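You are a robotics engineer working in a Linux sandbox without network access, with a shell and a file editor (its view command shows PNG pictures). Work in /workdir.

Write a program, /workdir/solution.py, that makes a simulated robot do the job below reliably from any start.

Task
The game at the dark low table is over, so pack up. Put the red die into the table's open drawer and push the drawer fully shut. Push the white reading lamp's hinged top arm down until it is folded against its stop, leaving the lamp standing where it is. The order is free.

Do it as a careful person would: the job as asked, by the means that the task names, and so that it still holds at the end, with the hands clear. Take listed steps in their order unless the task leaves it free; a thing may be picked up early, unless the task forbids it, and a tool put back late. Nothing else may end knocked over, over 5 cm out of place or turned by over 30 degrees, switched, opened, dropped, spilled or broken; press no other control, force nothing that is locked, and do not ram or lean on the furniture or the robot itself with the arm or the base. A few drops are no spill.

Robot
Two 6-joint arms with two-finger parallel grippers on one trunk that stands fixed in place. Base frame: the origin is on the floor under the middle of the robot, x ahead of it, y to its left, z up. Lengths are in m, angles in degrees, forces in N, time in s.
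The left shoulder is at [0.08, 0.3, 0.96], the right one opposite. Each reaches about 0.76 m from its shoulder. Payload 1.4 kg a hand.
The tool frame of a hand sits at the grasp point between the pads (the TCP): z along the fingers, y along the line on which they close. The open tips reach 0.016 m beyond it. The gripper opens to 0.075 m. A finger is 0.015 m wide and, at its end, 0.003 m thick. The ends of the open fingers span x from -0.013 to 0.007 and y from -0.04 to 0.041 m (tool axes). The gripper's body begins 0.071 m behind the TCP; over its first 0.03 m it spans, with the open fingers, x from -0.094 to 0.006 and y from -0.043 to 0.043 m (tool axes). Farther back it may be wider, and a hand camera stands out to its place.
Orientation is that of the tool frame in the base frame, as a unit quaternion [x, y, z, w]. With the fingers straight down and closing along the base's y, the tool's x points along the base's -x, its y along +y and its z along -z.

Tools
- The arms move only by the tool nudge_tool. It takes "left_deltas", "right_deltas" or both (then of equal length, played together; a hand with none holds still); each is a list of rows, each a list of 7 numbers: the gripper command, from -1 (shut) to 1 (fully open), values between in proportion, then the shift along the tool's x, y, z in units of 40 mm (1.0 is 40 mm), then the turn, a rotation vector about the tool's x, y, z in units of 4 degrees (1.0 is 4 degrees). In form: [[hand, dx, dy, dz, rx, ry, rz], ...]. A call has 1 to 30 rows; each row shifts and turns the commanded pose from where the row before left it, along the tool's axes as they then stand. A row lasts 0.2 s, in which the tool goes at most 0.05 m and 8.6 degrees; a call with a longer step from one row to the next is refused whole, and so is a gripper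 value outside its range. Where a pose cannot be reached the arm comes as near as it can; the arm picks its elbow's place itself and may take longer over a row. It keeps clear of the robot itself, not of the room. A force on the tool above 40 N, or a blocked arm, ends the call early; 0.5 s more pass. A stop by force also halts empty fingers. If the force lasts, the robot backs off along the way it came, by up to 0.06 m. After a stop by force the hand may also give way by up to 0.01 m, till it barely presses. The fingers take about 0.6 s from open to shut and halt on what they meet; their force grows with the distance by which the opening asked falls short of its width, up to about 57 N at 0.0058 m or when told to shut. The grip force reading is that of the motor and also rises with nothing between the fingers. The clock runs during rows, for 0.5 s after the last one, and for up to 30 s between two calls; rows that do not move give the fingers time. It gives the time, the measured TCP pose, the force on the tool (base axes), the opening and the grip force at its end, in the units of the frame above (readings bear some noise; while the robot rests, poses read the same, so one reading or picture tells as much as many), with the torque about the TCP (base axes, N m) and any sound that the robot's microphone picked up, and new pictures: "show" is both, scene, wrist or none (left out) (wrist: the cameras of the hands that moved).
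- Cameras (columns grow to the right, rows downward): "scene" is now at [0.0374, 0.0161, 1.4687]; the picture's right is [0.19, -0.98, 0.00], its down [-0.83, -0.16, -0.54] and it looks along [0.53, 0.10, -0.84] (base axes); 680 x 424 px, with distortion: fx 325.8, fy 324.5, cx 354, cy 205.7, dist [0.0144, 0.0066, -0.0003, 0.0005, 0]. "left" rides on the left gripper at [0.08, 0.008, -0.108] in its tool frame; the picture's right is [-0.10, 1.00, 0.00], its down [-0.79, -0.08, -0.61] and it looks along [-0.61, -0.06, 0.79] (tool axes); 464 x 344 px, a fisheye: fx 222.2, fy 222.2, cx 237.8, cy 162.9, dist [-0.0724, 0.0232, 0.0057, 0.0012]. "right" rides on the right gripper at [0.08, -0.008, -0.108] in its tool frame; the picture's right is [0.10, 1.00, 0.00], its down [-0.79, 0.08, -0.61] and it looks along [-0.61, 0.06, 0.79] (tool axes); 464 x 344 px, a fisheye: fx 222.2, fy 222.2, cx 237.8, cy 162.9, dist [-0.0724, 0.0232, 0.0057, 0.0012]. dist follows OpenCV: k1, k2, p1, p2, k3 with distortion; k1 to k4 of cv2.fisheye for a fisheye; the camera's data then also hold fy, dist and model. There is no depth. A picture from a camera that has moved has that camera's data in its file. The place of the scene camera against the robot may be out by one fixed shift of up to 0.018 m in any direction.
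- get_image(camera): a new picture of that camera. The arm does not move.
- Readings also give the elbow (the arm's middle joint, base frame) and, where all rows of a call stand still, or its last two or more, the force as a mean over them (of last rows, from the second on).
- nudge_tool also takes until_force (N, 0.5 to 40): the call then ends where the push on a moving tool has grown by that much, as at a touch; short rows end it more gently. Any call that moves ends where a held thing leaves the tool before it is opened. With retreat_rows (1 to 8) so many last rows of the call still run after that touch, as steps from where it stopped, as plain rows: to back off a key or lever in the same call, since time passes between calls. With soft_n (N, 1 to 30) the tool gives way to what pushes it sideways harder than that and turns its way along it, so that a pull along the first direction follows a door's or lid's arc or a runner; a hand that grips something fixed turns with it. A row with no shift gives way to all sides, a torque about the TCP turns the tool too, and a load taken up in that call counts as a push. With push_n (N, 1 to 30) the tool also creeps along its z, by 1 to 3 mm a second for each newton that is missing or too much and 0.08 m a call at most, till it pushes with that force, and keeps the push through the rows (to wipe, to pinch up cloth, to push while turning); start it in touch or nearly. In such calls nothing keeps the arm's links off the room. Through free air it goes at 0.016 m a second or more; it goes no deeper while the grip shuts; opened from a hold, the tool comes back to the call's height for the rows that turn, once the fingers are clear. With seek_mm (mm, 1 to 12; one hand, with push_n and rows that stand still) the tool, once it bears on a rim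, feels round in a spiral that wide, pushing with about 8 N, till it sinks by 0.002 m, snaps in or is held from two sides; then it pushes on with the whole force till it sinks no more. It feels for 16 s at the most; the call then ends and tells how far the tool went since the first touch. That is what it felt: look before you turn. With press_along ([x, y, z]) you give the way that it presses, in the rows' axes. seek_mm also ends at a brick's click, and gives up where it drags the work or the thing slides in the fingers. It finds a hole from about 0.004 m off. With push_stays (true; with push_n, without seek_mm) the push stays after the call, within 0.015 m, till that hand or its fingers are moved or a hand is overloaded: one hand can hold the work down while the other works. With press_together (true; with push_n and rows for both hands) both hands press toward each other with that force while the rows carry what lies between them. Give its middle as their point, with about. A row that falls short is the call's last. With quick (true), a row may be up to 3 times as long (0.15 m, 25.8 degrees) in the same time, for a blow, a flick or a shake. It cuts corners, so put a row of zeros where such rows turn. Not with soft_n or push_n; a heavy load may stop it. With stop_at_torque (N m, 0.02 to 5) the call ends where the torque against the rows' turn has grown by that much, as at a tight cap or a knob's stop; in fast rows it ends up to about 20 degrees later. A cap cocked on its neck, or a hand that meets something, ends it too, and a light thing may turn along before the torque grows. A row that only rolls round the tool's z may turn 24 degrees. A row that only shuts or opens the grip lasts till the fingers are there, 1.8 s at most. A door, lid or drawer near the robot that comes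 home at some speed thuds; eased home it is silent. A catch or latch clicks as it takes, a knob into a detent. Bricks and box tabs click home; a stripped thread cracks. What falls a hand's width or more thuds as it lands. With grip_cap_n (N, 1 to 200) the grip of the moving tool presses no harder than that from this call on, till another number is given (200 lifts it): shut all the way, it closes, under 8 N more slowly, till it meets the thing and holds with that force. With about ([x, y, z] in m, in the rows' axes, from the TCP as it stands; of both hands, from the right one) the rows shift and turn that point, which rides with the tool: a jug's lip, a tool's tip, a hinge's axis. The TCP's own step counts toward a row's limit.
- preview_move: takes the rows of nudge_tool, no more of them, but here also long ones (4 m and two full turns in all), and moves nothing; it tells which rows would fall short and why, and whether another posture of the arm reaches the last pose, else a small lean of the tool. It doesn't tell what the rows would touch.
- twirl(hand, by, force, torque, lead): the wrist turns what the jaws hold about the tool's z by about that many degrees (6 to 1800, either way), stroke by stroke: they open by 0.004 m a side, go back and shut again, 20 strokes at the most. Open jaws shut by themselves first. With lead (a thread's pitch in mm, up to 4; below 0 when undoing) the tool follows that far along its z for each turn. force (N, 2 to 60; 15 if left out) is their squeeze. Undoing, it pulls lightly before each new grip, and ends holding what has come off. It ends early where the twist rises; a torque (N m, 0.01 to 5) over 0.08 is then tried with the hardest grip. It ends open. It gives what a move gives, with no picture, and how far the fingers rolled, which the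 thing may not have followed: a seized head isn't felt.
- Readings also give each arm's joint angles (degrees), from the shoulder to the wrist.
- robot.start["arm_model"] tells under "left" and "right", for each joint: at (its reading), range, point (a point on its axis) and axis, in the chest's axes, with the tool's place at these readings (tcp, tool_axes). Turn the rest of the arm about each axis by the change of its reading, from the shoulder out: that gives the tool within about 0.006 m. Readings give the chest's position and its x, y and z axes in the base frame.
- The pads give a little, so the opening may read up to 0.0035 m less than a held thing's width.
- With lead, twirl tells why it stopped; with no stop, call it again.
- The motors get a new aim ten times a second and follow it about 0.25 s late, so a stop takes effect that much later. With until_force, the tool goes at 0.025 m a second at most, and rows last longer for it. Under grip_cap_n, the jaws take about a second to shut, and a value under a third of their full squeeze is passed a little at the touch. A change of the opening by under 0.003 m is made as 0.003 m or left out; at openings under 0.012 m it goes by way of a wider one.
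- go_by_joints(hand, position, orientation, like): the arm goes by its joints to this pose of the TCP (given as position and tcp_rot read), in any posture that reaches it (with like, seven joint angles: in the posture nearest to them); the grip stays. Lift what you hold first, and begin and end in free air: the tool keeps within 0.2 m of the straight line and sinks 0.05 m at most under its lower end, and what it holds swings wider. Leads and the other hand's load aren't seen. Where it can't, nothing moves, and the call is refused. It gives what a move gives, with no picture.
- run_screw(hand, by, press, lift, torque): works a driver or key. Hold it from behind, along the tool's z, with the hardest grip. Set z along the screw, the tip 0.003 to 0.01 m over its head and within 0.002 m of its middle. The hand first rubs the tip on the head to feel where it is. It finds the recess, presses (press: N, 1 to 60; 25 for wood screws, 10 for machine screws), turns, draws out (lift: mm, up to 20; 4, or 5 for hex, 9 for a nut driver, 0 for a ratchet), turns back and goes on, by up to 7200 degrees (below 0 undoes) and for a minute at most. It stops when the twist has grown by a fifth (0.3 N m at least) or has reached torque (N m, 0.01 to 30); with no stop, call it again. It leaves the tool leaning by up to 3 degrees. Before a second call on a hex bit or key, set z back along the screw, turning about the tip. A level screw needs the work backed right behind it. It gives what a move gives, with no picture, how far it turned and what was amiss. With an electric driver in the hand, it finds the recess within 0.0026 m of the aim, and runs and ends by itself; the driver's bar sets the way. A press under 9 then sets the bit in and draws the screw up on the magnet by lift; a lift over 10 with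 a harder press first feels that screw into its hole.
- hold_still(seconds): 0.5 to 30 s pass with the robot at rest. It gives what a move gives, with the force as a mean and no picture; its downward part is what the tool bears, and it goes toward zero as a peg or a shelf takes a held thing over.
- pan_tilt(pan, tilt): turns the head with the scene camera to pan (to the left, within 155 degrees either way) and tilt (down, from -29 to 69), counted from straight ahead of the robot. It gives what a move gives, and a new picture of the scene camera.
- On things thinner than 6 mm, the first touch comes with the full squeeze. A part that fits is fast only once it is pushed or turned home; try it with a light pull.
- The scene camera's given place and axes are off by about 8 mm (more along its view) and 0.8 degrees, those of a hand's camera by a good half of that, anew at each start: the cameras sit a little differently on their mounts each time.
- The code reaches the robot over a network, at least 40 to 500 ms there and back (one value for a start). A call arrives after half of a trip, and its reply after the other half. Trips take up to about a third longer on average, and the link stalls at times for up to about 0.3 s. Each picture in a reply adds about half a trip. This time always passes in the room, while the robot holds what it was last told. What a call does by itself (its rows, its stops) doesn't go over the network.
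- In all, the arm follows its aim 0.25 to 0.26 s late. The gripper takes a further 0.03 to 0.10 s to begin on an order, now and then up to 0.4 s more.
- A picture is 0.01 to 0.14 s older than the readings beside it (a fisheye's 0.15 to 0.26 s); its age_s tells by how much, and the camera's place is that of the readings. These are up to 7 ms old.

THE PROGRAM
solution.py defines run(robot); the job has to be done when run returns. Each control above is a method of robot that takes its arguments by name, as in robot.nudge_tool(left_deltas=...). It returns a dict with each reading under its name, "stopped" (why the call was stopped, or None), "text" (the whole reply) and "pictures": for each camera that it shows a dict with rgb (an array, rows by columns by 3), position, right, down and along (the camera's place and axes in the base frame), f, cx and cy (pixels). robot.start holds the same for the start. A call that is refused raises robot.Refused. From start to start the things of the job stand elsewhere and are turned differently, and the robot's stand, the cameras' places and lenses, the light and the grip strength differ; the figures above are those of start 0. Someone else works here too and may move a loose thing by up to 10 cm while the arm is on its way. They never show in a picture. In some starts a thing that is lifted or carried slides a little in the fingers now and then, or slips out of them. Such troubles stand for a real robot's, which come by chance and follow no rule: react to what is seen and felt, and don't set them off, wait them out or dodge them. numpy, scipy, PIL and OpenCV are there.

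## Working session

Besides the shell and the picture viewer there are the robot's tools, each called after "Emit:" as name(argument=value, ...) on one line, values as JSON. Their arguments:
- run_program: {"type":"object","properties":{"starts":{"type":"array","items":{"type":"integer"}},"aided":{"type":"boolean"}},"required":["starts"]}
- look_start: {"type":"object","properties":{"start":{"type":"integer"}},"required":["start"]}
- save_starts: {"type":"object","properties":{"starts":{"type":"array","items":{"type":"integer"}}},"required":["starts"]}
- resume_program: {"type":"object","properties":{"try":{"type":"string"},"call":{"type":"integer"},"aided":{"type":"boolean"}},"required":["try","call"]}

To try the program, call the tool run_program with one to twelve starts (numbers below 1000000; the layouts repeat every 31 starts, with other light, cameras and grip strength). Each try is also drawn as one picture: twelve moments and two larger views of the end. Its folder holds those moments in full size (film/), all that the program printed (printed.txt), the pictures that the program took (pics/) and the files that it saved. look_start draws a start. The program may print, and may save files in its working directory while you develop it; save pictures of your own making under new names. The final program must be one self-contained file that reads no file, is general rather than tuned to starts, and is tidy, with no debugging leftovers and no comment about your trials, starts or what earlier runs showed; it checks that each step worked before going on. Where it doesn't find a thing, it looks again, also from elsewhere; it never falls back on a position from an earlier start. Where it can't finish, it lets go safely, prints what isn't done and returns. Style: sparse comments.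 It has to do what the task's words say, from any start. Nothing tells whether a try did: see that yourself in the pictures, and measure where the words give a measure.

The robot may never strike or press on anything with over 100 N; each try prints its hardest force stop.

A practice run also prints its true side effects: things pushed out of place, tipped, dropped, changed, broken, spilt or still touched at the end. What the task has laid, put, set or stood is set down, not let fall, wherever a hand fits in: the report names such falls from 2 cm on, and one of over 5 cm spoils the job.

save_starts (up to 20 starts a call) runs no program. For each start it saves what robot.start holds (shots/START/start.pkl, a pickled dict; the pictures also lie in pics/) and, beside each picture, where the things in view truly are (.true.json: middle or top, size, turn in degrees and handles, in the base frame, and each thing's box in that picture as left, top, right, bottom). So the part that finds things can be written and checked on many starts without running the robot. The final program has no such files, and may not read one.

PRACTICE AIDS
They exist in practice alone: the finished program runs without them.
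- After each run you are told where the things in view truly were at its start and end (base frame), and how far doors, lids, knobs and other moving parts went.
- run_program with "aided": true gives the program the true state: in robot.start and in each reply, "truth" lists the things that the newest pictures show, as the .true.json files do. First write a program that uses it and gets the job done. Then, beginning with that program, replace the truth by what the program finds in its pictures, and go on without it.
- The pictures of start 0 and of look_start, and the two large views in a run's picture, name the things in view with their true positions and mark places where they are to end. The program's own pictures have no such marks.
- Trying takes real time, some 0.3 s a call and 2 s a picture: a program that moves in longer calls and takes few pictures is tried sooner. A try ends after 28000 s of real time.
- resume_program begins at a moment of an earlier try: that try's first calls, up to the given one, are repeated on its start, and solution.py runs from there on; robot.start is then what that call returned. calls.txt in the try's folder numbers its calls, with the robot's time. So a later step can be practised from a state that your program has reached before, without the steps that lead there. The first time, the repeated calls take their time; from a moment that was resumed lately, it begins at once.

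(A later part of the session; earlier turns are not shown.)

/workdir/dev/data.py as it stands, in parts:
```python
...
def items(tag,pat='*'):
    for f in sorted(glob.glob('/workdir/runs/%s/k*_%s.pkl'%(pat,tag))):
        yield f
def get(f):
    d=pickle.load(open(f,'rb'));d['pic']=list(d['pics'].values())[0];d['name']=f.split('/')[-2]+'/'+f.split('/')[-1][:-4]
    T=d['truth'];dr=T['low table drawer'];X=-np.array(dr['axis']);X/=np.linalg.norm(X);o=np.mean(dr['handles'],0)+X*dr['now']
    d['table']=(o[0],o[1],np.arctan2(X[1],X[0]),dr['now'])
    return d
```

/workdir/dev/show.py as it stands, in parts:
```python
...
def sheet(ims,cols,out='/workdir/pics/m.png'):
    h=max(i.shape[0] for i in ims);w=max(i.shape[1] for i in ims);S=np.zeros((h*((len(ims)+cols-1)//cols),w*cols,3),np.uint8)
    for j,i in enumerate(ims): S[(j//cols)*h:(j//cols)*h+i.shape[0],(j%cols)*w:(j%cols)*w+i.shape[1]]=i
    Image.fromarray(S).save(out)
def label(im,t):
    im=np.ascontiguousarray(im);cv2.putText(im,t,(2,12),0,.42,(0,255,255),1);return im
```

```bash
cd /workdir/dev && cat p2a.py && cat shapes.py && cat P.json
```

```text
# ---- Fitting the outlines of solids to a picture

def motion(shift=(0, 0, 0), turn=(0, 0, 0)):
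    matrix = np.eye(4)
    matrix[:3, :3], matrix[:3, 3] = cv2.Rodrigues(np.array(turn, float))[0], shift
    return matrix


def moved(matrix, points):
    return points @ matrix[:3, :3].T + matrix[:3, 3]


def rounded(low, high, radius=0.0, bevel=0.0):
    """Points on a box whose upright edges are rounded by radius and whose other edges by bevel."""
    low, high = np.array(low), np.array(high)
    around, up = grid(np.linspace(0, np.pi / 2, 5), np.linspace(0, np.pi / 2, 3)).T
    wide = radius - bevel + bevel * np.cos(up)
    corner = np.c_[wide * np.cos(around), wide * np.sin(around), bevel * np.sin(up)]
    corner += (high - low) / 2 - [radius, radius, bevel]
    return (low + high) / 2 + (grid([-1, 1], [-1, 1], [-1, 1])[:, None] * corner).reshape(-1, 3)


class Solid:
    """A convex part of a thing. tint is how its colour differs from what lies behind it, if that is known."""

    def __init__(self, frame, corners, layer, tint=(0, 0, 0)):
        self.frame, self.layer, self.tint = frame, layer, np.array(tint, float)
        hull = ConvexHull(corners)
        self.planes = hull.equations
        self.faces = np.c_[np.arange(len(hull.simplices)).repeat(3), hull.neighbors.ravel()]
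        ends = corners[hull.simplices[:, [[1, 2], [2, 0], [0, 1]]]]
        normals = np.cross(ends[:, 0, 1] - ends[:, 0, 0], ends[:, 1, 1] - ends[:, 1, 0])
        backward = (normals * self.planes[:, :3]).sum(1) < 0
        ends[backward] = ends[backward, :, ::-1]
        self.ends = ends.reshape(-1, 2, 3)

    def outline(self, eye, step):
        """Points of the outline, about step radians apart as seen from eye, and its direction there."""
        facing = self.planes @ np.r_[eye, 1] > 0
        ends = self.ends[facing[self.faces[:, 0]] & ~facing[self.faces[:, 1]]]
        ways = np.repeat(ends[:, 1] - ends[:, 0], 60, 0) / 60
        points = np.repeat(ends[:, 0], 60, 0) + ways * np.tile(np.arange(60) + 0.5, len(ends))[:, None]
        seen = np.linalg.norm(np.cross(ways, points - eye), axis=1) / ((points - eye) ** 2).sum(1)
        taken = np.diff(np.cumsum(seen) // step, prepend=0) > 0
        return points[taken], ways[taken] / np.linalg.norm(ways[taken], axis=1, keepdims=True)

    def hides(self, eye, points, margin):
        height = self.planes @ np.r_[eye, 1] - margin
        fall = (eye - points) @ self.planes[:, :3].T
        crossing = height / np.where(fall == 0, 1e-12, fall)
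        return np.where(fall >= 0, crossing, 0).max(1) < np.where(fall < 0, crossing, np.inf).min(1)


class View:
    """A picture. A scene is a dict of the things' places and of how the camera is off from its readings."""

    def __init__(self, picture, arm=None):
        self.picture, self.rgb, self.slopes = picture, np.float32(picture["rgb"]), {}
        camera = motion(picture["position"])
        camera[:3, :3] = np.transpose([picture["right"], picture["down"], picture["along"]])
        self.to_camera = np.linalg.inv(camera)
        self.hand, self.gap = motion(arm.tcp if arm else picture["position"]), arm and arm.width
        if arm:
            self.hand[:3, :3] = arm.axes

    def frames(self, scene):
        """Each thing's frame in the camera's."""
        s = defaultdict(float, scene)
        mount = motion([s["mount_x"], s["mount_y"], s["mount_z"]]) @ self.to_camera
        centre = self.hand[:3, 3]
        base = mount @ motion(centre, [s["sway_x"], s["sway_y"], s["sway_z"]]) @ motion(-centre)
        table = base @ motion([s["x"], s["y"], s["z"]], s["yaw"] * UP)
        lamp = table @ motion([s["lamp_x"], s["lamp_y"], 0], s["lamp_turn"] * UP)
        gap = self.gap or 0
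        return {"base": base, "table": table, "lamp": lamp, "hand": mount @ self.hand,
                "drawer": table @ motion([DRAWER_FACE - s["out"], 0, 0]),
                "head": lamp @ motion(PIVOT * UP, [0, -s["angle"], 0]),
                "die": table @ motion([s["die_x"], s["die_y"], s["die_z"]], s["die_turn"] * UP),
                "finger": mount @ self.hand @ motion([0, gap / 2, 0]),
                "other finger": mount @ self.hand @ motion([0, -gap / 2, 0])}

    def pixels(self, points):
        """Pixels of points in the camera's frame; those behind it land outside the picture."""
        p, k = self.picture, self.picture["dist"]
        x, y, z = np.moveaxis(points, -1, 0)
        if p["model"] == "fisheye":
            off = np.hypot(x, y) + 1e-12
            t = np.minimum(np.arctan2(off, z), 1.6)
            scale = t * np.polyval([*k[::-1], 1], t * t) / off
            x, y = x * scale, y * scale
        else:
            x, y = np.array([x, y]) / np.maximum(z, 1e-3)
            rr = np.minimum(x * x + y * y, 4)
            scale = np.polyval([k[4], k[1], k[0], 1], rr)
            x, y = (x * scale + 2 * k[2] * x * y + k[3] * (rr + 2 * x * x),
                    y * scale + k[2] * (rr + 2 * y * y) + 2 * k[3] * x * y)
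        return np.stack([p["f"] * x + p["cx"], p["fy"] * y + p["cy"]], -1)

    def within(self, pixels):
        inside = ((pixels > 3) & (pixels < np.array(self.rgb.shape[1::-1]) - 4)).all(-1)
        if self.picture["model"] == "fisheye":
            inside &= np.linalg.norm(pixels - [self.picture["cx"], self.picture["cy"]], axis=-1) < 195
        return inside

    def sample(self, image, pixels):
        return cv2.remap(image, np.float32(pixels), None, cv2.INTER_LINEAR)

    def edginess(self, blur, pixels, normals, tints):
        """From 0 to 1, how well the picture's edges at pixels (tries by points) suit the outline."""
        if blur not in self.slopes:
            soft = cv2.GaussianBlur(self.rgb, (0, 0), blur)
            slopes = np.gradient(soft, axis=(1, 0))
            steepest = cv2.dilate(np.linalg.norm(slopes, axis=(0, 3)), np.ones((2 * round(2 * blur) + 1,) * 2))
            scale = cv2.GaussianBlur(steepest + (0.04 * soft.mean(2) + 1.5) / blur, (0, 0), blur)
            self.slopes[blur] = [np.float32(slope / scale[..., None]) for slope in slopes]
        inward = -sum(self.sample(self.slopes[blur][i], pixels) * normals[:, i, None] for i in (0, 1))
        return np.where(tints.any(1), np.maximum((inward * tints).sum(-1), 0), np.linalg.norm(inward, axis=-1))

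    def outline(self, scene, solids, screens, step):
        """The visible outline: its points by solid, its outward normals in the picture, and the tints."""
        frames = self.frames(scene)
        inverses = {name: np.linalg.inv(frame) for name, frame in frames.items()}
        parts, normals, tints = [], [], []
        for solid in solids:
            points, ways = solid.outline(inverses[solid.frame][:3, 3], step / self.picture["f"])
            seen = moved(frames[solid.frame], points)
            pixels = self.pixels(seen)
            keep = self.within(pixels)
            for other in solids + screens:
                if other is not solid and other.layer >= solid.layer:
                    inverse_frame = inverses[other.frame]
                    keep &= ~other.hides(inverse_frame[:3, 3], moved(inverse_frame, seen), 0.0005)
            along = (self.pixels(moved(frames[solid.frame], points + 1e-4 * ways)) - pixels)[keep]
            parts.append((solid.frame, points[keep]))
            normals.append(along[:, ::-1] * [-1, 1] / np.linalg.norm(along, axis=1, keepdims=True))
            tints.append(np.tile(solid.tint, (keep.sum(), 1)))
        return parts, np.vstack(normals), np.vstack(tints)

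    def trace(self, scene, parts):
        frames = self.frames(scene)
        return self.pixels(np.vstack([moved(frames[name], points) for name, points in parts]))

    def linear(self, scene, spread, parts):
        """The outline's pixels, and how they move as each unknown changes by its spread."""
        pixels = self.trace(scene, parts)
        changed = [self.trace({**scene, key: scene.get(key, 0) + 0.01 * size}, parts) for key, size in spread.items()]
        return pixels, (np.array(changed) - pixels) / 0.01

    def match(self, scene, solids, screens=(), blur=1.0):
        """How well the outline lies on edges, from 0 to 1."""
        parts, normals, tints = self.outline(scene, solids, list(screens), 3)
        if len(normals) < 4:
            return 0.0
        return self.edginess(blur, self.trace(scene, parts)[None], normals, tints).mean()

    def fit(self, scene, spread, solids, screens=(), step=4, blurs=(8, 5, 3, 0)):
        """The likeliest scene, where spread tells by how much each unknown may differ from the given one."""
        def scene_at(state):
            return {**scene, **{key: scene.get(key, 0) + x * spread[key] for key, x in zip(spread, state)}}

        def prepare(state):
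            parts, normals, tints = self.outline(scene_at(state), solids, list(screens), step)
            if len(normals) < 6:
                raise Trouble("it is not in view")
            return *self.linear(scene_at(state), spread, parts), normals, tints

        def search(blur):
            state, crowd = np.zeros(len(spread)), rng.normal(0, 1.2, (2000, len(spread)))
            while blur > 2:
                pixels, rates, normals, tints = prepare(state)
                for _ in range(5):
                    edges = self.edginess(blur, pixels + np.tensordot(crowd - state, rates, 1), normals, tints)
                    best = crowd[np.argsort(0.4 * (crowd ** 2).sum(1) - edges.sum(1))[:50]]
                    crowd = np.vstack([best, rng.choice(best, 300) + 0.6 * np.subtract(*rng.choice(best, (2, 300)))])
                state, blur = best[0], blur // 1.5
            return state

        def polish(state):
            for blur in (2, 1.4, 1.0):
                pixels, rates, normals, tints = prepare(state)
                across, start = (rates * normals).sum(-1), state
                offsets = np.linspace(-2, 2, 17)[:, None] * blur
                for _ in range(6):
                    now = (state - start) @ across
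                    edges = self.edginess(blur, pixels + (now + offsets)[..., None] * normals, normals, tints)
                    pull = edges ** 4 * np.exp(-0.3 * (offsets / blur) ** 2) + 1e-9
                    miss = (pull * offsets).sum(0) / pull.sum(0)
                    weight = pull.max(0) ** 0.5 / (0.5 * blur ** 2 + miss ** 2)
                    normal = (across * weight) @ across.T + np.eye(len(state))
                    state = state + np.linalg.solve(normal, (across * weight) @ miss - state)
            return 0.4 * state @ state - edges[8].sum(), scene_at(state)

        rng = np.random.default_rng(0)
        return cheapest([polish(search(blur)) for blur in blurs])[0]
WHITE, RED = (0.45, 0.62, 0.64), (0.9, -0.3, -0.3)
FINGER = [np.array([(.005, 0, .0154), (.005, .0033, .0154), (-.003, 0, .0154), (-.003, .001, .0154), (.005, 0, -.06),
                    (.005, .0212, -.06), (-.06, 0, -.06), (-.06, .001, -.06)]),
          np.array([(.005, 0, -.003), (.005, .0016, -.003), (0, 0, -.003), (.005, .02, -.036), (.005, .0283, -.06),
                    (.005, 0, -.06), (0, 0, -.06)])]
FINGERS = [Solid(frame, part * [1, side, 1], 3) for frame, side in (("finger", 1), ("other finger", -1))
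           for part in FINGER]
PALM = [Solid("hand", rounded([-.1, -.08, -.2], [.012, .08, -.058]), 4)]
MOUNT = {"mount_x": 0.003, "mount_y": 0.003, "mount_z": 0.007}
def build(p):
    return dict(LAMP=[Solid("lamp", rounded([p['bx0'], -p['by'], p['bz0']], [p['bx1'], p['by'], p['bz']], p['br'], p['bb']), 2, WHITE),
        Solid("lamp", rounded([p['px0'], -p['py'], .77], [p['px1'], p['py'], p['pz']], .003), 2, WHITE),
        Solid("head", rounded([p['hx'], -p['hy'], p['hz0']], [0, p['hy'], p['hz1']], p['hr'], .003), 2, WHITE),
        Solid("head", rounded([-p['cr'], -p['cr'], -p['cy']], [p['cr'], p['cr'], p['cy']], p['cr'])[:, [0, 2, 1]], 2, WHITE)],
     TABLE = [Solid("table", rounded([p['tx0'], -p['ty'], p['tz']], [p['tx1'], p['ty'], TOP]), 1)],
     DRAWER = [Solid("drawer", rounded([p['dx0'], -p['dy'], p['dz0']], [p['dx1'], p['dy'], p['dz1']]), 0),
          Solid("drawer", rounded([.01, -p['wy'], p['wz0']], [.28, p['wy'], p['wz1']]), 0)])
P=dict(bx0=-.091,bx1=.039,by=.06,bz0=.755,bz=.774,br=.022,bb=.004,px0=.009,px1=.021,py=.0135,pz=1.055,hx=-.195,hy=.018,hz0=-.006,hz1=.006,hr=.005,cr=.007,cy=.02,
 tx0=-.003,tx1=.758,ty=.235,tz=.73,dx0=0,dx1=.012,dy=.185,dz0=.66,dz1=.72,wy=.143,wz0=.665,wz1=.715)
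import os,json
if os.path.exists('/workdir/dev/P.json'): P.update(json.load(open('/workdir/dev/P.json')))
globals().update(build(P))
{"bx0": -0.0851, "bx1": 0.0407, "by": 0.06, "bz0": 0.755, "bz": 0.7755, "br": 0.0179, "bb": 0.0048, "px0": 0.0107, "px1": 0.0146, "py": 0.0117, "pz": 1.0485, "hx": -0.1985, "hy": 0.0173, "hz0": -0.0051, "hz1": 0.0053, "hr": 0.006, "cr": 0.0066, "cy": 0.0164, "tx0": -0.0035, "tx1": 0.756, "ty": 0.235, "tz": 0.7297, "dx0": -0.0009, "dx1": 0.0106, "dy": 0.1839, "dz0": 0.6609, "dz1": 0.7214, "wy": 0.1441, "wz0": 0.663, "wz1": 0.7156}
```

```bash
cd /workdir/dev && cat p3.py && cat p4.py && cat aideyes.py
```

```text
# ---- Plans

HOLD_AT, HALFWAY, CARRY = 0.176, radians(60), 0.018
FEET = np.r_[np.arange(0.04, -0.06, -0.01), np.arange(-0.06, -0.3, -0.02)]
ON_DIE = np.array([-0.002, 0.0, 0.008])


def plan_fold(arms, lamp, end):
    """The arm, its heading, where the head lies in its fingers, and their tilt at each angle of the head."""
    angles = np.linspace(lamp.angle, end, 12)
    tilts = radians(np.arange(25.0, 93.0))
    angle, tilt = grid(angles, tilts).T
    points = np.array([lamp.on_head(HOLD_AT, a) for a in angles]).repeat(len(tilts), 0)
    options = []
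    for arm in arms:
        for aside, shallow in grid(radians([0, -4, 4, -8, 8, -12, 12, -17, 17, -22, 22]), [0, 0.004]):
            axes = tool_axes(lamp.yaw + aside, tilt)
            hold = np.array([0, 0, 0.008 + shallow])
            q = inverse(arm.name, points - axes @ hold, axes)
            before = inverse(arm.name, points - axes @ hold - 0.05 * axes[:, :, 2], axes)
            good = (tilt > angle - radians(22)) & workable(arm.name, q, 0.035, 0.03) & (joint_room(before) > 0.03)
            cost = tilt + 1.2 * np.maximum(radians(24) - q[:, 2], 0) + 0.5 * abs(q[:, 4])
            cost += 5 * np.maximum(0.12 - joint_room(q), 0)
            cost = np.where(good, cost, np.inf).reshape(len(angles), -1)
            total = 2.5 * abs(aside) + 30 * shallow + cost[-1].min() + 0.4 * cost.min(1).mean()
            options.append((total, arm, lamp.yaw + aside, hold, angles, tilts[cost.argmin(1)]))
    return cheapest(options)


def fold_loads(lamp, angle, torque):
    """Forces at the grip with this torque about the hinge, from those that aim into the base to flatter ones."""
    grip = HOLD_AT * np.array([np.cos(angle), -np.sin(angle)])
    lines = np.c_[FEET, 0 * FEET + TOP - PIVOT] - grip
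    ahead, up = lines.T * torque / (grip[1] * lines[:, 0] - grip[0] * lines[:, 1])
    return (np.c_[-ahead, 0 * up, up] @ turn_z(lamp.yaw).T)[(-20 < up) & (up < 0)]


def plan_lamp_view(arm, lamp, boxes):
    """A posture from which the hand's camera looks down on the whole lamp."""
    aside, back, high, tilt = grid(radians(np.arange(-45, 46, 15)), np.arange(-.02, .25, .03),
                                   np.arange(0, .15, .025), radians(np.arange(15, 65, 5))).T
    axes = tool_axes(lamp.yaw + aside, tilt)
    grip = lamp.on_head(HOLD_AT, lamp.angle)
    tcp = grip - back[:, None] * turn_z(lamp.yaw + aside)[:, :, 0] + high[:, None] * UP
    q = inverse(arm.name, tcp, axes)
    good = workable(arm.name, q, OPENING, 0.08) & (clearance(arm.name, q, OPENING, boxes) > 0.045)
    steep = []
    for point in lamp.on_head(0.1, lamp.angle), lamp.on_head(0.09, 0) * [1, 1, 0] + TOP * UP:
        sight = point - tcp - axes @ CAMERA
        steep.append(np.arccos(-sight[:, 2] / np.linalg.norm(sight, axis=1)))
    cost = 0.6 * steep[0] + 0.2 * abs(aside) + np.linalg.norm(tcp - grip, axis=1)
    cost += 3 * np.maximum(tilt - steep[1], 0) + 3 * np.maximum(steep[0] - tilt - radians(45), 0)
    return cheapest(zip(np.where(good, cost, np.inf), q))[0]


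def plan_pick(arm, die, boxes):
    toward = np.arctan2(die[1] - 0.3 * SIDE[arm.name], die[0] - 0.06)
    aside, tilt = grid(radians(np.arange(-90, 91, 10)), radians(np.arange(0, 50, 4))).T
    axes = tool_axes(toward + aside, tilt)
    cost = abs(tilt - radians(8)) + 0.1 * abs(aside)
    for rise in (0.0, 0.03, 0.07):
        q = inverse(arm.name, die + rise * UP - axes @ ON_DIE, axes)
        room = clearance(arm.name, q, 0.05, boxes)
        cost += 15 * np.maximum(0.03 - room, 0)
        cost[~workable(arm.name, q, 0.05, 0.15) | (room < 0.004)] = np.inf
    return cost.min(), axes[cost.argmin()]


def plan_place(arm, table, side, boxes):
    """Where in the drawer the die goes, and how the hand stands for it."""
    x, y, aside, tilt, roll = grid(np.arange(-.06, -.02, .006), side * np.array([.015, .04, .07]),
                                   radians(np.arange(-60, 61, 15)), radians(np.arange(25, 61, 5)),
                                   radians(np.arange(-45, 46, 15))).T
    axes = tool_axes(table.yaw + aside, tilt, roll)
    spots = table.world(np.c_[x, y, 0 * x + DRAWER_FLOOR + DIE / 2])
    cost = 0.1 * abs(aside) + 0.3 * abs(roll) + 3 * abs(abs(y) - 0.055)
    room = np.full(len(x), 0.016)
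    for rise in (0.0, 0.04, 0.08, 0.11):
        q = inverse(arm.name, spots + rise * UP - axes @ ON_DIE, axes)
        good = (joint_room(q) > 0.12) & (room > 0)
        good[good] = workable(arm.name, q[good], 0.03)
        room[good] = np.minimum(room[good], clearance(arm.name, q[good], 0.03, boxes))
        room[~good] = 0
    cost = np.where(room > 0, cost + 60 * (0.016 - room), np.inf)
    return cost.min(), spots[cost.argmin()], axes[cost.argmin()]


def push_pose(table, x, y, aside, roll, first, last):
    """The hand with its fingers' end at x before the drawer; it levels out to get under the table's edge."""
    tilt = first + (last - first) * np.clip((x + 0.09) / (DRAWER_FACE + 0.09), 0, 1)
    axes = tool_axes(table.yaw + aside, tilt, roll)
    return table.world(np.stack(np.broadcast_arrays(x, y, 0.683), -1)) - axes @ TIP, axes


def plan_push(arms, table, boxes):
    """The arm and the way to hold it that is stiffest against the drawer and clear of the table."""
    choices = grid([-.1, -.05, 0, .05, .1], radians(np.arange(-45, 46, 15)), radians([-100, -80, 80, 100]),
                   radians([20, 30, 40, 50, 60, 75]), radians([55, 62, 68, 75, 82]))
    options = []
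    for arm in arms:
        ways, room, lag = choices, np.full(len(choices), 0.012), np.zeros(len(choices))
        for x in np.linspace(DRAWER_FACE + 0.004, DRAWER_FACE - table.out - 0.035, 6):
            tcp, axes = push_pose(table, x, *ways.T)
            q = inverse(arm.name, tcp, axes)
            good = joint_room(q) > 0.15
            good[good] = workable(arm.name, q[good], 0)
            ways, q = ways[good], q[good]
            room = np.minimum(room[good], clearance(arm.name, q, 0, boxes, 6))
            pushed = q + give(arm.name, q, 12 * table.axes[:, 0])
            lag = np.maximum(lag[good], np.linalg.norm(forward(arm.name, pushed)[0] - tcp[good], axis=1))
            lag[~workable(arm.name, pushed, 0, 0)] += 0.05
        y, aside, _, first, last = ways.T
        cost = 0.004 * abs(aside) + 0.003 * abs(last - first) + 0.01 * abs(y) + 0.3 * lag - room
        options += [(c, arm, way) for c, way in zip(np.where(room > 0, cost, np.inf), ways)]
    return cheapest(options)


def plan_relay(arm, arms, table, boxes):
    """A place on the top that both hands reach."""
    spots = table.world(grid([0.04, 0.08], [0.03, 0.08, 0.13], [TOP + DIE / 2]))
    spot = cheapest([(sum(plan_pick(a, s, boxes)[0] for a in arms), s) for s in spots])[0]
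    return spot, plan_pick(arm, spot, boxes)[1]


def plan_carry(arm, table, goal, axes, boxes):
    """Level steps to goal, straight or by way of the table's front."""
    turn = Rotation.from_matrix(axes @ arm.axes.T).as_rotvec()
    _, y, z = table.local(arm.tcp)
    options = []
    for detour, via in enumerate([(arm.tcp + goal) / 2, table.world(np.array([table.local(goal)[0], y, z]))]):
        tcps = np.vstack([between(arm.tcp, via, 0.05)[1:], between(via, goal, 0.05)[1:]])
        for hurry in (1, 0.5, 2):
            share = np.linspace(0, 1, len(tcps) + 1)[1:, None] ** hurry
            frames = Rotation.from_rotvec(share * turn).as_matrix() @ arm.axes
            q = inverse(arm.name, tcps, frames)
            room = min(clearance(arm.name, q, DIE, boxes).min(), 0.03)
            if workable(arm.name, q, DIE, 0.03).all() and room > 0:
                options.append((0.003 * detour + 0.001 * (hurry != 1) - room, tcps, frames))
    return cheapest(options)


# ---- The job

class Job(Eyes):
    def __init__(self, robot):
        super().__init__(robot)
        self.arms = [Arm(robot, name) for name in SIDE]
        self.busy = None
        self.hinge = 0.5

    def room(self):
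        return self.table.boxes() + self.table.drawer_boxes() + self.lamp.boxes()

    def go(self, arm, goal):
        self.busy = arm
        arm.travel(goal, self.room())

    def withdraw(self):
        """Let go, draw the fingers back and put the arm to rest."""
        arm, self.busy = self.busy, None
        if arm is None:
            return
        if arm.gap == 0 and arm.width > 0.008:
            arm.move(arm.tcp, arm.axes, 0.01)
            arm.grip(min(arm.width + 0.025, OPENING))
        ways = [arm.tcp + 0.05 * d / np.linalg.norm(d) for d in (-arm.axes[:, 2], UP - arm.axes[:, 2], UP)]
        q = inverse(arm.name, np.array(ways), arm.axes)
        room = np.minimum(clearance(arm.name, q, arm.gap, self.room()), 0.04) - [0, 0.005, 0.01]
        room[~workable(arm.name, q, arm.gap, 0.02)] = -1
        if room.max() > 0:
            arm.move(arm.aim[0] + ways[room.argmax()] - arm.tcp)
        arm.travel(arm.rest_posture(), self.room())
        arm.restate()

    def fold_stroke(self, beyond):
        """Hold the head by its sides and push it down, aiming the force at the base so that the lamp stands."""
        lamp = self.lamp
        end = HALFWAY if lamp.angle < HALFWAY - radians(15) else FOLDED
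        arm = plan_fold(self.arms, lamp, end)[0]
        arm.gap = OPENING
        if not self.sighted:
            self.go(arm, plan_lamp_view(arm, lamp, self.room()))
            self.sight_lamp(arm)
        _, heading, hold, angles, tilts = plan_fold([arm], lamp, end)

        def pose(angle):
            axes = tool_axes(heading, np.interp(angle, angles, tilts))
            return lamp.on_head(HOLD_AT, angle) - axes @ hold, axes

        def held():
            return lamp.angle_of(arm.tcp + arm.axes @ hold)

        tcp, axes = pose(lamp.angle)
        self.go(arm, inverse(arm.name, tcp - 0.05 * axes[:, 2], axes)[0])
        arm.settle(tcp - 0.05 * axes[:, 2], axes, 0.005)
        arm.settle(tcp, axes)
        arm.grip(0, 18 if end < FOLDED else 30)
        self.log_stage('gripped', arm)
        if not 0.028 < arm.width < 0.044:
            self.sighted = False
            raise Trouble("the fingers missed the lamp's head")
        first = before = goal = held()
        last = first - lamp.angle + end + beyond * (end == FOLDED)
        torque = sliding = 0.7 * self.hinge
        for _ in range(60):
            now = held()
            lamp.angle += now - before
            before = now
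            torque = np.clip(torque + 3 * (goal - now), 0.2, 3.0)
            if now > goal - radians(1) > first:
                sliding = self.hinge = torque
            self.log_fold(arm, lamp.angle, torque, sliding)
            if now > last or torque >= 3.0 or (last - now < beyond + radians(5) and torque > sliding + 0.9):
                break
            goal = now + np.clip(last + radians(1) - now, radians(2), radians(4))
            loads = fold_loads(lamp, min(goal, FOLDED), torque)
            aims = [loaded(arm.name, *pose(goal), load) for load in loads]
            lags = np.array([np.linalg.norm(aim[0] - arm.tcp) for aim in aims])
            if lags.min() > MOST_LAG + 0.006:
                break
            arm.move(*aims[np.maximum(lags, MOST_LAG).argmin()], 0.01)
        self.log_stage('pushed', arm)
        arm.move(arm.tcp, arm.axes, 0.012)
        self.log_stage('unloaded', arm)
        arm.grip(OPENING)
        self.log_stage('opened', arm)

    def fold_lamp(self, attempt):
        self.see_lamp()
        if self.lamp.angle > FOLDED - radians(1.5) and attempt > 0:
            return True
        self.fold_stroke(radians(1 + attempt))

    def pick(self, arm, axes):
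        arm.gap = 0.05
        die = self.table.world(self.die)
        self.go(arm, inverse(arm.name, die + 0.07 * UP - axes @ ON_DIE, axes)[0])
        for rise in (0.07, 0.025):
            arm.settle(die + rise * UP - axes @ ON_DIE, axes, 0.004)
            die, expected = self.sight_die(arm, die), die
            if np.linalg.norm(die - expected) > 0.04:
                raise Trouble("the die has been moved")
        spot = die - axes @ ON_DIE
        for rise in (0.02, 0.014, 0.014):
            arm.settle(spot + rise * UP, axes)
            arm.sink(spot, axes)
            miss = (self.sight_die(arm, die, resting=True) - arm.tcp - arm.axes @ ON_DIE) * [1, 1, 0]
            if np.linalg.norm(miss) < 0.005:
                break
            spot = spot + miss
        arm.grip(0)
        arm.settle(np.r_[arm.tcp[:2], arm.tcp[2] + CARRY], axes, 0.004)

    def check_hold(self, arm):
        if not 0.011 < arm.width < 0.025:
            raise Trouble("the die is not in the fingers")

    def carry(self, arm, spot, axes):
        """Take the die low over the top to spot and set it down there."""
        self.check_hold(arm)
        x, y, _ = self.table.local(spot)
        edge = self.table.world(np.array([max(x, 0.025), y, TOP + DIE / 2 + CARRY])) - axes @ ON_DIE
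        tcps, frames = plan_carry(arm, self.table, edge, axes, self.lamp.boxes())
        for tcp, frame in zip(tcps, frames):
            arm.correct(tcp, frame, 0.015)
            self.check_hold(arm)
        arm.settle(np.r_[(spot - axes @ ON_DIE)[:2], edge[2]], axes, 0.004)
        self.check_hold(arm)
        arm.sink(spot - axes @ ON_DIE, axes)
        arm.grip(0.035)
        arm.correct(arm.tcp + 0.04 * UP, axes)

    def put_die(self, attempt):
        self.see_die()
        if self.die[2] < TOP:
            return True
        die, lamp = self.table.world(self.die), self.lamp.boxes()
        side = self.free_side()
        picks = {arm: plan_pick(arm, die, lamp) for arm in self.arms}
        places = {arm: plan_place(arm, self.table, side, self.room()) for arm in self.arms}
        arm = min(self.arms, key=lambda a: picks[a][0] + places[a][0])
        if np.isfinite(picks[arm][0] + places[arm][0]):
            _, spot, axes = places[arm]
            arm.gap = OPENING
            self.go(arm, inverse(arm.name, spot + 0.14 * UP - axes @ ON_DIE, axes)[0])
            spot = self.table.local(spot)
            self.sight_drawer(arm)
            spot = self.table.world(spot)
        else:
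            arm = cheapest([(picks[a][0], a) for a in self.arms])[0]
            spot, axes = plan_relay(arm, self.arms, self.table, lamp)
        self.pick(arm, picks[arm][1])
        self.carry(arm, spot, axes)

    def shut_drawer(self, attempt):
        table = self.table
        if attempt:
            self.see_drawer()
            if self.home and table.out < 0.01:
                return True
        self.home = False
        arm, way = plan_push(self.arms, table, table.boxes() + self.lamp.boxes())
        arm.gap = 0
        ahead = table.axes[:, 0]
        goal = DRAWER_FACE - table.out - 0.03
        tcp, axes = push_pose(table, goal, *way)
        self.go(arm, inverse(arm.name, tcp, axes)[0])
        arm.settle(tcp, axes, 0.003)
        bias, force, sliding, still = arm.aim[0] - tcp, 0.0, 0.0, 0
        bias -= ahead * (bias @ ahead)
        for _ in range(60):
            now = table.local(arm.tcp + arm.axes @ TIP)[0]
            table.out = np.clip(DRAWER_FACE - now, 0, table.out)
            astray = push_pose(table, now, *way)[0] - arm.tcp
            bias = np.clip(bias + 0.5 * astray, -0.025, 0.025)
            force = np.clip(force + 180 * (goal - now), 0, 45)
            still = still + 1 if goal - now > 0.007 else 0
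            sliding = sliding if still else force
            self.log_push(arm, now, force, astray)
            self.home = now > DRAWER_FACE - 0.015 and still > 1
            if self.home and force > sliding + 10 or now > DRAWER_FACE + 0.025 or arm.force @ ahead < -30:
                break
            goal = now + 0.01
            aim = loaded(arm.name, *push_pose(table, goal, *way), force * ahead)
            if np.linalg.norm(aim[0] + bias - arm.tcp) > MOST_LAG:
                break
            arm.move(aim[0] + bias, aim[1], 0.008)
        arm.move(*push_pose(table, now - 0.03, *way), 0.012)

    def keep_at(self, step, attempts):
        """Repeat a step, which looks first and tells when it finds its work done."""
        for attempt in range(attempts):
            try:
                if step(attempt):
                    return True
            except (Trouble, self.robot.Refused) as trouble:
                print("Trying again:", trouble, self.where())
            self.withdraw()
        return False


def run(robot):
    job = Job(robot)
    for arm in job.arms:
        arm.stow()
    job.survey()
    print(job.keep_at(job.fold_lamp, 6), job.keep_at(job.put_die, 6), job.keep_at(job.shut_drawer, 4))
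import pickle
N=[0]
def things(r):
    return {x['name']:x for x in (r.get('truth') or [])}
class Eyes:
    def __init__(s,robot):
        s.robot=robot;s.T=things(robot.start);s.sighted=False;s.home=False;s.lines=[]
    def save(s,tag,r,arm=None):
        s.T.update(things(r));N[0]+=1
        pickle.dump(dict(tag=tag,pics=r['pictures'],truth=dict(s.T),fresh=list(things(r)),arm=arm and (arm.name,arm.tcp,arm.axes,arm.width)),open('k%03d_%s.pkl'%(N[0],tag),'wb'))
    def scene(s,tag): s.save(tag,s.robot.get_image(camera='scene'))
    def wrist(s,tag,arm):
        arm.read(s.robot.hold_still(seconds=.5));s.save(tag,s.robot.get_image(camera=arm.name),arm)
    def survey(s):
        d=s.T['low table drawer'];X=-np.array(d['axis']);X/=np.linalg.norm(X);o=np.mean(d['handles'],0)+X*d['now']
        s.table=Table(o[0],o[1],np.arctan2(X[1],X[0]),.12);c=o+X*.12
        s.save('first',s.robot.pan_tilt(pan=0,tilt=46))
        for a in s.arms: s.wrist('rest',a)
        s.robot.pan_tilt(pan=float(np.degrees(np.arctan2(c[1],c[0]))),tilt=46)
    def see_lamp(s):
        s.scene('lamp');h=s.T['reading lamp head'];p=s.table.local(np.array(h['pivot']));ax=h['axis']
        s.lamp=Lamp(s.table,p[0],p[1],np.arctan2(-ax[0],ax[1])-s.table.yaw,-radians(h['now']))
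        print('lamp',p.round(3),np.degrees(s.lamp.turn).round(),h['now'],'|',' '.join(s.lines[-3:]));s.lines=[]
    def sight_lamp(s,arm): s.wrist('wlamp',arm);s.sighted=True
    def see_die(s):
        s.scene('die');s.die=s.table.local(np.array(s.T['dice']['centre']));print('die',s.die.round(3))
    def sight_die(s,arm,die,resting=False):
        s.wrist('wdie'+'R'*resting,arm);d=np.array(s.T['dice']['centre'])
        if resting: print('rest',((arm.tcp+arm.axes@ON_DIE-d)*1000).round(1))
        return d
    def sight_drawer(s,arm): s.wrist('wdrawer',arm)
    def see_drawer(s):
        s.scene('drawer');s.table.out=s.T['low table drawer']['now'];print('drawer',s.table.out,s.home,' '.join(s.lines[::3]+s.lines[-3:]));s.lines=[]
    def free_side(s): return -1
    def log_fold(s,arm,a,tq,sl):
        t=''
        if a>radians(78) and STAGES:
            s.scene('mid');h=s.T['reading lamp head'];t='(%.1f p%.0f)'%(-h['now'],1000*(s.table.local(np.array(h['pivot']))[0]-s.lamp.place[0]))
        s.lines.append('%.1f%s t%.1f L%.0f r%.0f'%(np.degrees(a),t,tq,1000*np.linalg.norm(arm.aim[0]-arm.tcp),1000*np.linalg.norm(arm.tcp+arm.axes[:,2]*.008-s.lamp.pivot)))
    def log_push(s,arm,x,f,astray): s.lines.append('%.0f:%.0f/%.0fN z%.0f'%(1000*x,f,arm.force@s.table.axes[:,0],-1000*astray[2]))
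    def where(s):
        import traceback,sys
        return [(f.name,f.lineno) for f in traceback.extract_tb(sys.exc_info()[2])][1:4],s.lines[-6:]
    def log_stage(s,tag,arm):
        if not STAGES: return
        s.scene('mid');h=s.T['reading lamp head'];ax=h['axis'];q=inverse(arm.name,arm.tcp,arm.axes)[0]
        print(' ',tag,h['now'],((s.table.local(np.array(h['pivot']))-s.lamp.place)*1000).round(),'yaw %.0f'%np.degrees(np.arctan2(-ax[0],ax[1])-s.table.yaw),'tcp',((arm.tcp-s.lamp.pivot)@s.table.axes*1000).round(),'q',np.degrees(q).round(),'dq',np.degrees(arm.posture()-q).round())
STAGES=False
```

```bash
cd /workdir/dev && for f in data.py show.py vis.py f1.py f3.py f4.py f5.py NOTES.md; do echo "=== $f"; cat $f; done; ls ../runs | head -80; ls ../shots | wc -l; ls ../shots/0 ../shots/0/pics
```

```text
=== data.py
import glob,pickle,numpy as np
from lib0 import *
def items(tag,pat='*'):
    for f in sorted(glob.glob('/workdir/runs/%s/k*_%s.pkl'%(pat,tag))):
        yield f
def get(f):
    d=pickle.load(open(f,'rb'));d['pic']=list(d['pics'].values())[0];d['name']=f.split('/')[-2]+'/'+f.split('/')[-1][:-4]
    T=d['truth'];dr=T['low table drawer'];X=-np.array(dr['axis']);X/=np.linalg.norm(X);o=np.mean(dr['handles'],0)+X*dr['now']
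    d['table']=(o[0],o[1],np.arctan2(X[1],X[0]),dr['now'])
    return d
=== show.py
from data import *
from PIL import Image
def gam(rgb,g=.6): return (255*(rgb/255.)**g).astype(np.uint8)
def sheet(ims,cols,out='/workdir/pics/m.png'):
    h=max(i.shape[0] for i in ims);w=max(i.shape[1] for i in ims);S=np.zeros((h*((len(ims)+cols-1)//cols),w*cols,3),np.uint8)
    for j,i in enumerate(ims): S[(j//cols)*h:(j//cols)*h+i.shape[0],(j%cols)*w:(j%cols)*w+i.shape[1]]=i
    Image.fromarray(S).save(out)
def label(im,t):
    im=np.ascontiguousarray(im);cv2.putText(im,t,(2,12),0,.42,(0,255,255),1);return im
=== vis.py
from show import *
import time
exec(open('/workdir/dev/p1.py').read()+open('/workdir/dev/p2a.py').read())
class FA:
    def __init__(s,a): s.name,s.tcp,s.axes,s.width=a
def view(d): return View(d['pic'],d['arm'] and FA(d['arm']))
def truth(d):
    x,y,yaw,out=d['table'];t=Table(x,y,yaw,out);h=d['truth']['reading lamp head'];p=t.local(np.array(h['pivot']));ax=h['axis'];di=d['truth']['dice'];q=t.local(np.array(di['centre']))
    return dict(x=x,y=y,yaw=yaw,out=out,lamp_x=p[0],lamp_y=p[1],lamp_turn=np.arctan2(-ax[0],ax[1])-yaw,angle=-radians(h['now']),die_x=q[0],die_y=q[1],die_z=q[2],die_turn=radians(di['yaw'])-yaw)
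def draw(v,scene,solids,screens=(),zoom=2,centre=None,size=(250,230),step=3,g=.6,normals=False):
    parts,n,_=v.outline(scene,solids,list(screens),step);px=v.trace(scene,parts)
    c=np.round((px.min(0)+px.max(0))/2 if centre is None else centre);o=c-np.array(size)//2
    M=np.array([[zoom,0,-o[0]*zoom],[0,zoom,-o[1]*zoom]],float)
    im=cv2.warpAffine(gam(v.picture['rgb'],g),M,(int(size[0]*zoom),int(size[1]*zoom)),flags=cv2.INTER_CUBIC)
    for p,m in zip((px-o)*zoom,n):
        cv2.circle(im,tuple((p*16).round().astype(int)),14,(0,255,0),-1,cv2.LINE_AA,4)
        if normals: cv2.line(im,tuple(p.round().astype(int)),tuple((p+5*m).round().astype(int)),(0,255,255))
    return im[::-1,::-1].copy() if v.gap is not None else im
_M={}
def mount(f,d):
    if not d['arm']: return {}
    run=f.split('/')[-2];key=(run,d['arm'][0])
    if key not in _M:
        for g in items('rest',run):
            e=get(g)
            if e['arm'][0]==key[1]: _M[key]=view(e).fit({},MOUNT,FINGERS,PALM,3,(5,3,0))
    return _M[key]
exec(open('/workdir/dev/shapes.py').read())
def fmt(s,T,keys=None): return ' '.join('%s %.1f'%(k,(s[k]-T.get(k,0))*(57.3 if k[:4] in('sway','yaw','angl') or 'turn' in k else 1000)) for k in (keys or s) if s[k]!=T.get(k,0))
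=== f1.py
from vis import *
exec(open('shapes.py').read())
ims=[]
for run in ['019_start1','018_start26','019_start17']:
  for f in list(items('lamp',run))[:2]:
    d=get(f);v=view(d);T=truth(d);t0=time.time()
    s=v.fit(T,dict(x=.02,y=.02,z=.012,yaw=.02,sway_x=.012,sway_y=.012),TABLE+LAMP)
    print(d['name'],{k:round(s[k]-T.get(k,0),4) for k in s if s[k]!=T.get(k,0)},v.match(s,TABLE,LAMP).round(2),v.match(s,LAMP).round(2),round(time.time()-t0,2))
    c=v.pixels(moved(v.frames(s)['table'],np.array([.1,-.02,.8])))
    ims.append(draw(v,s,TABLE+LAMP+DRAWER,centre=c,normals=len(ims)==0))
sheet(ims,3)
=== f3.py
from vis import *
import json
def fingers(p):
    dark=(-.7,-.6,-.38)
    def ring(z,w,back): return [(x,y,z) for x in (.005,back) for y in (0,w if x>0 else .001)]
    tip=np.array(ring(p['tz'],p['ty'],p['bx'])+ring(-.06,p['oy'],p['ix']))
    root=np.array(ring(-.003,p['my'],0)+ring(-.036,p['ry'],0)+ring(-.06,p['sy'],0))
    return [Solid(f,c*[1,s,1],3,dark) for f,s in (('finger',1),('other finger',-1)) for c in (tip,root)]
BODY=[Solid('hand',rounded([-.1,-.1,-.2],[.012,.1,-.058]),4)]
p=dict(tz=.016,ty=.002,bx=-.009,ix=-.07,oy=.024,my=.007,ry=.024,sy=.031)
V={};seen=set()
for f in items('rest'):
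    d=get(f);key=(f.split('/')[-2][4:],d['arm'][0])
    if key not in seen: seen.add(key);V[key]=view(d)
sp=dict(mount_x=.004,mount_y=.004,mount_z=.004)
for it in range(6):
    F=fingers(p);S={k:v.fit({},sp,F,BODY,3,(4,)) for k,v in V.items()};Q={k:V[k].match(S[k],F,BODY) for k in V}
    good=[k for k in V if Q[k]>np.percentile(list(Q.values()),25)]
    for h in SIDE:
        a=np.array([list(S[k].values()) for k in good if k[1]==h]);print(h,len(a),(a.mean(0)*1000).round(1),(a.std(0)*1000).round(1))
    m={n:np.mean([S[k][n] for k in good]) for n in sp};
    S0={k:{n:S[k][n]-m[n] for n in sp} for k in good}
    def tot(p):
        F=fingers(p);return np.mean([V[k].match(S0[k],F,BODY,1.4) for k in good])
    for st in (.002,.0007):
      for n in p:
        p=max([{**p,n:p[n]+x*st*(3 if n=='ix' else 1)} for x in(-1,0,1)],key=tot)
    print({k:round(x,4) for k,x in p.items()},tot(p).round(3),np.round(sorted(Q.values())[:8],2))
ks=sorted(V,key=Q.get);ks=ks[:3]+ks[-3:]
sheet([label(draw(V[k],S[k],fingers(p),BODY,centre=(238,195),size=(280,170)),str(k)) for k in ks],3)
=== f4.py
from vis import *
exec(open('shapes.py').read())
R={}
for tag in ['rest','wlamp','wdrawer']:
  for f in items(tag,'01[89]*'):
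    d=get(f);v=view(d);s=v.fit({},MOUNT,FINGERS,PALM,3,(5,3,0));R.setdefault((f.split('/')[-2][4:],d['arm'][0][0]),[]).append('%s %s %.2f'%(tag[:2],(np.array(list(s.values()))*1000).round(1),v.match(s,FINGERS,PALM)))
for k in sorted(R):
    if len(R[k])>1: print(k,' | '.join(R[k]))
=== f5.py
from vis import *
cv2.setNumThreads(1)
D=[]
for tag,stp in [('wlamp',1),('wdrawer',2),('lamp',3)]:
  for f in list(items(tag,'01[89]*'))[::stp]:
    d=get(f);v=view(d);T={**truth(d),**mount(f,d)};D.append([tag,v,T,T,d['name']])
HAND=FINGERS+PALM
W=dict(x=.01,y=.01,z=.01,sway_x=.06,sway_y=.06,sway_z=.06);S=dict(x=.02,y=.02,z=.015,yaw=.02,sway_x=.015,sway_y=.015)
def refit(first):
    B=build(P);A=B['LAMP']+B['TABLE']+B['DRAWER']
    for e in D:
        tag,v,T,s,n=e;sp=dict(S if tag=='lamp' else W);sp.update(lamp_x=.0005,lamp_y=.0005,lamp_turn=.008)
        e[3]=v.fit(T if first else s,sp,A,HAND if v.gap else [],4,(8,5,3,0) if first else (0,))
def tot(p,grp):
    B=build(p);scr=B['LAMP'] if grp=='TABLE' else B['LAMP']+B['TABLE'] if grp=='DRAWER' else []
    return np.mean([v.match(s,B[grp],scr+(HAND if v.gap else []),1.4) for tag,v,T,s,n in D if not(grp=='DRAWER' and tag=='wlamp')])
for it in range(4):
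    refit(it==0)
    for n in P:
        if n in('by','ty','bz0'): continue
        g='TABLE' if n[0]=='t' else 'DRAWER' if n[0] in'dw' else 'LAMP';st=(.002 if it<2 else .001)*(2 if n in('br','hr') else 1)
        y=[tot({**P,n:P[n]+x*st},g) for x in(-1,0,1)];c=y[0]+y[2]-2*y[1]
        P[n]=round(P[n]+st*(float(np.clip((y[0]-y[2])/(2*c),-1.5,1.5)) if c<0 else (np.argmax(y)-1)),4)
    print(it,[tot(P,g).round(3) for g in('LAMP','TABLE','DRAWER')],flush=True)
print({k:float(x) for k,x in P.items()});json.dump(P,open('P.json','w'))
refit(True);B=build(P);ims=[]
for tag,v,T,s,n in D:
    if tag=='wlamp': print(n[4:-11],fmt(s,T,list(W)),'%.2f'%v.match(s,B['LAMP'],HAND))
=== NOTES.md
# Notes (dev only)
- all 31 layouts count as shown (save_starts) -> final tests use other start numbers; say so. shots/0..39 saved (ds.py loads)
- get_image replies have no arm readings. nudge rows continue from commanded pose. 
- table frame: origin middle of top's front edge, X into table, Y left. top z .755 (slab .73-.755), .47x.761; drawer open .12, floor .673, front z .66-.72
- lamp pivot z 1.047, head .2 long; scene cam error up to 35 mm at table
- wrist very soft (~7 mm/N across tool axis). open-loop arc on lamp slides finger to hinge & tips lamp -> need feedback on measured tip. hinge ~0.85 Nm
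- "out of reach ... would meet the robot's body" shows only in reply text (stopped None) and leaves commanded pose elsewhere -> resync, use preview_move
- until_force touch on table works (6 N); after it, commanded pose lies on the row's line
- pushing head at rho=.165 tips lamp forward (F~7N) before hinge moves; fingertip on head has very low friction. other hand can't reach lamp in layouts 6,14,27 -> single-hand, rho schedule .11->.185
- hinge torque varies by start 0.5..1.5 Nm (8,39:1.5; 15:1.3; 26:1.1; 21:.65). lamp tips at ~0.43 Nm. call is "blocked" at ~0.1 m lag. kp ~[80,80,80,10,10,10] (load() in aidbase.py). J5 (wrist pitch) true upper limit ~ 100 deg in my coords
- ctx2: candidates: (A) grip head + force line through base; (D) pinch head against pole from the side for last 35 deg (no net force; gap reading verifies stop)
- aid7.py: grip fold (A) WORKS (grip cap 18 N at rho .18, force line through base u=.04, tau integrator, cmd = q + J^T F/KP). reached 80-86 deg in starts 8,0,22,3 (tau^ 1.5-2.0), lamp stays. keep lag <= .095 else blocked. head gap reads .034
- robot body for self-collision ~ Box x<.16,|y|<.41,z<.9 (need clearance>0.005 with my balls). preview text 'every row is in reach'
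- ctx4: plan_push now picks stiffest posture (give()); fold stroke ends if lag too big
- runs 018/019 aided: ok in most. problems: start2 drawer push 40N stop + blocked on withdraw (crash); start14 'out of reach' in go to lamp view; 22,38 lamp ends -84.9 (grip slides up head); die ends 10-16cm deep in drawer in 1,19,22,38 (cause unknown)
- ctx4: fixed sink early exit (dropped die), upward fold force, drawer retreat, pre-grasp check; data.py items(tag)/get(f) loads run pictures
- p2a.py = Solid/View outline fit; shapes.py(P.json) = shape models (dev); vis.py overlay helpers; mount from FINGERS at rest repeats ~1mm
003_start1
004_start8
005_start8
006_start1
006_start8
007_start8
008_start21
008_start52
009_start15
009_start26
009_start27
009_start39
009_start8
009_start83
010_start8
011_start15
012_start8
013_start0
013_start22
013_start3
013_start8
014_start0
015_start0
015_start8
016_start0
016_start8
017_start0
017_start7
018_start10
018_start15
018_start21
018_start26
018_start27
018_start6
019_start1
019_start14
019_start17
019_start18
019_start19
019_start2
019_start22
019_start28
019_start38
019_start4
019_start57
019_start70
020_start1
021_start1
022_start1
023_start38
024_start1
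024_start14
024_start2
024_start22
024_start38
025_start14
026_start38
40
../shots/0:
pics
start.pkl

../shots/0/pics:
000_left.json
000_left.png
000_left.true.json
000_right.json
000_right.png
000_right.true.json
000_scene.json
000_scene.png
000_scene.true.json
```

```bash
cd /workdir/dev && cat > g1.py <<'E'
from show import *
fs=list(items('first'));print(len(fs),[f.split('/')[-2] for f in fs])
seen={};ims=[]
for f in fs:
    d=get(f);k=tuple(np.round(d['table'][:3],1))
    if k in seen: continue
    seen[k]=1;ims.append(label(d['pic']['rgb'].copy(),d['name']))
print(len(ims));sheet(ims[:6],2)
E
python3 g1.py
```

```text
30 ['015_start0', '015_start8', '016_start0', '016_start8', '017_start0', '017_start7', '018_start10', '018_start15', '018_start21', '018_start26', '018_start27', '018_start6', '019_start1', '019_start14', '019_start17', '019_start18', '019_start19', '019_start2', '019_start22', '019_start28', '019_start38', '019_start4', '019_start57', '019_start70', '024_start1', '024_start14', '024_start2', '024_start22', '024_start38', '025_start14']
12
```

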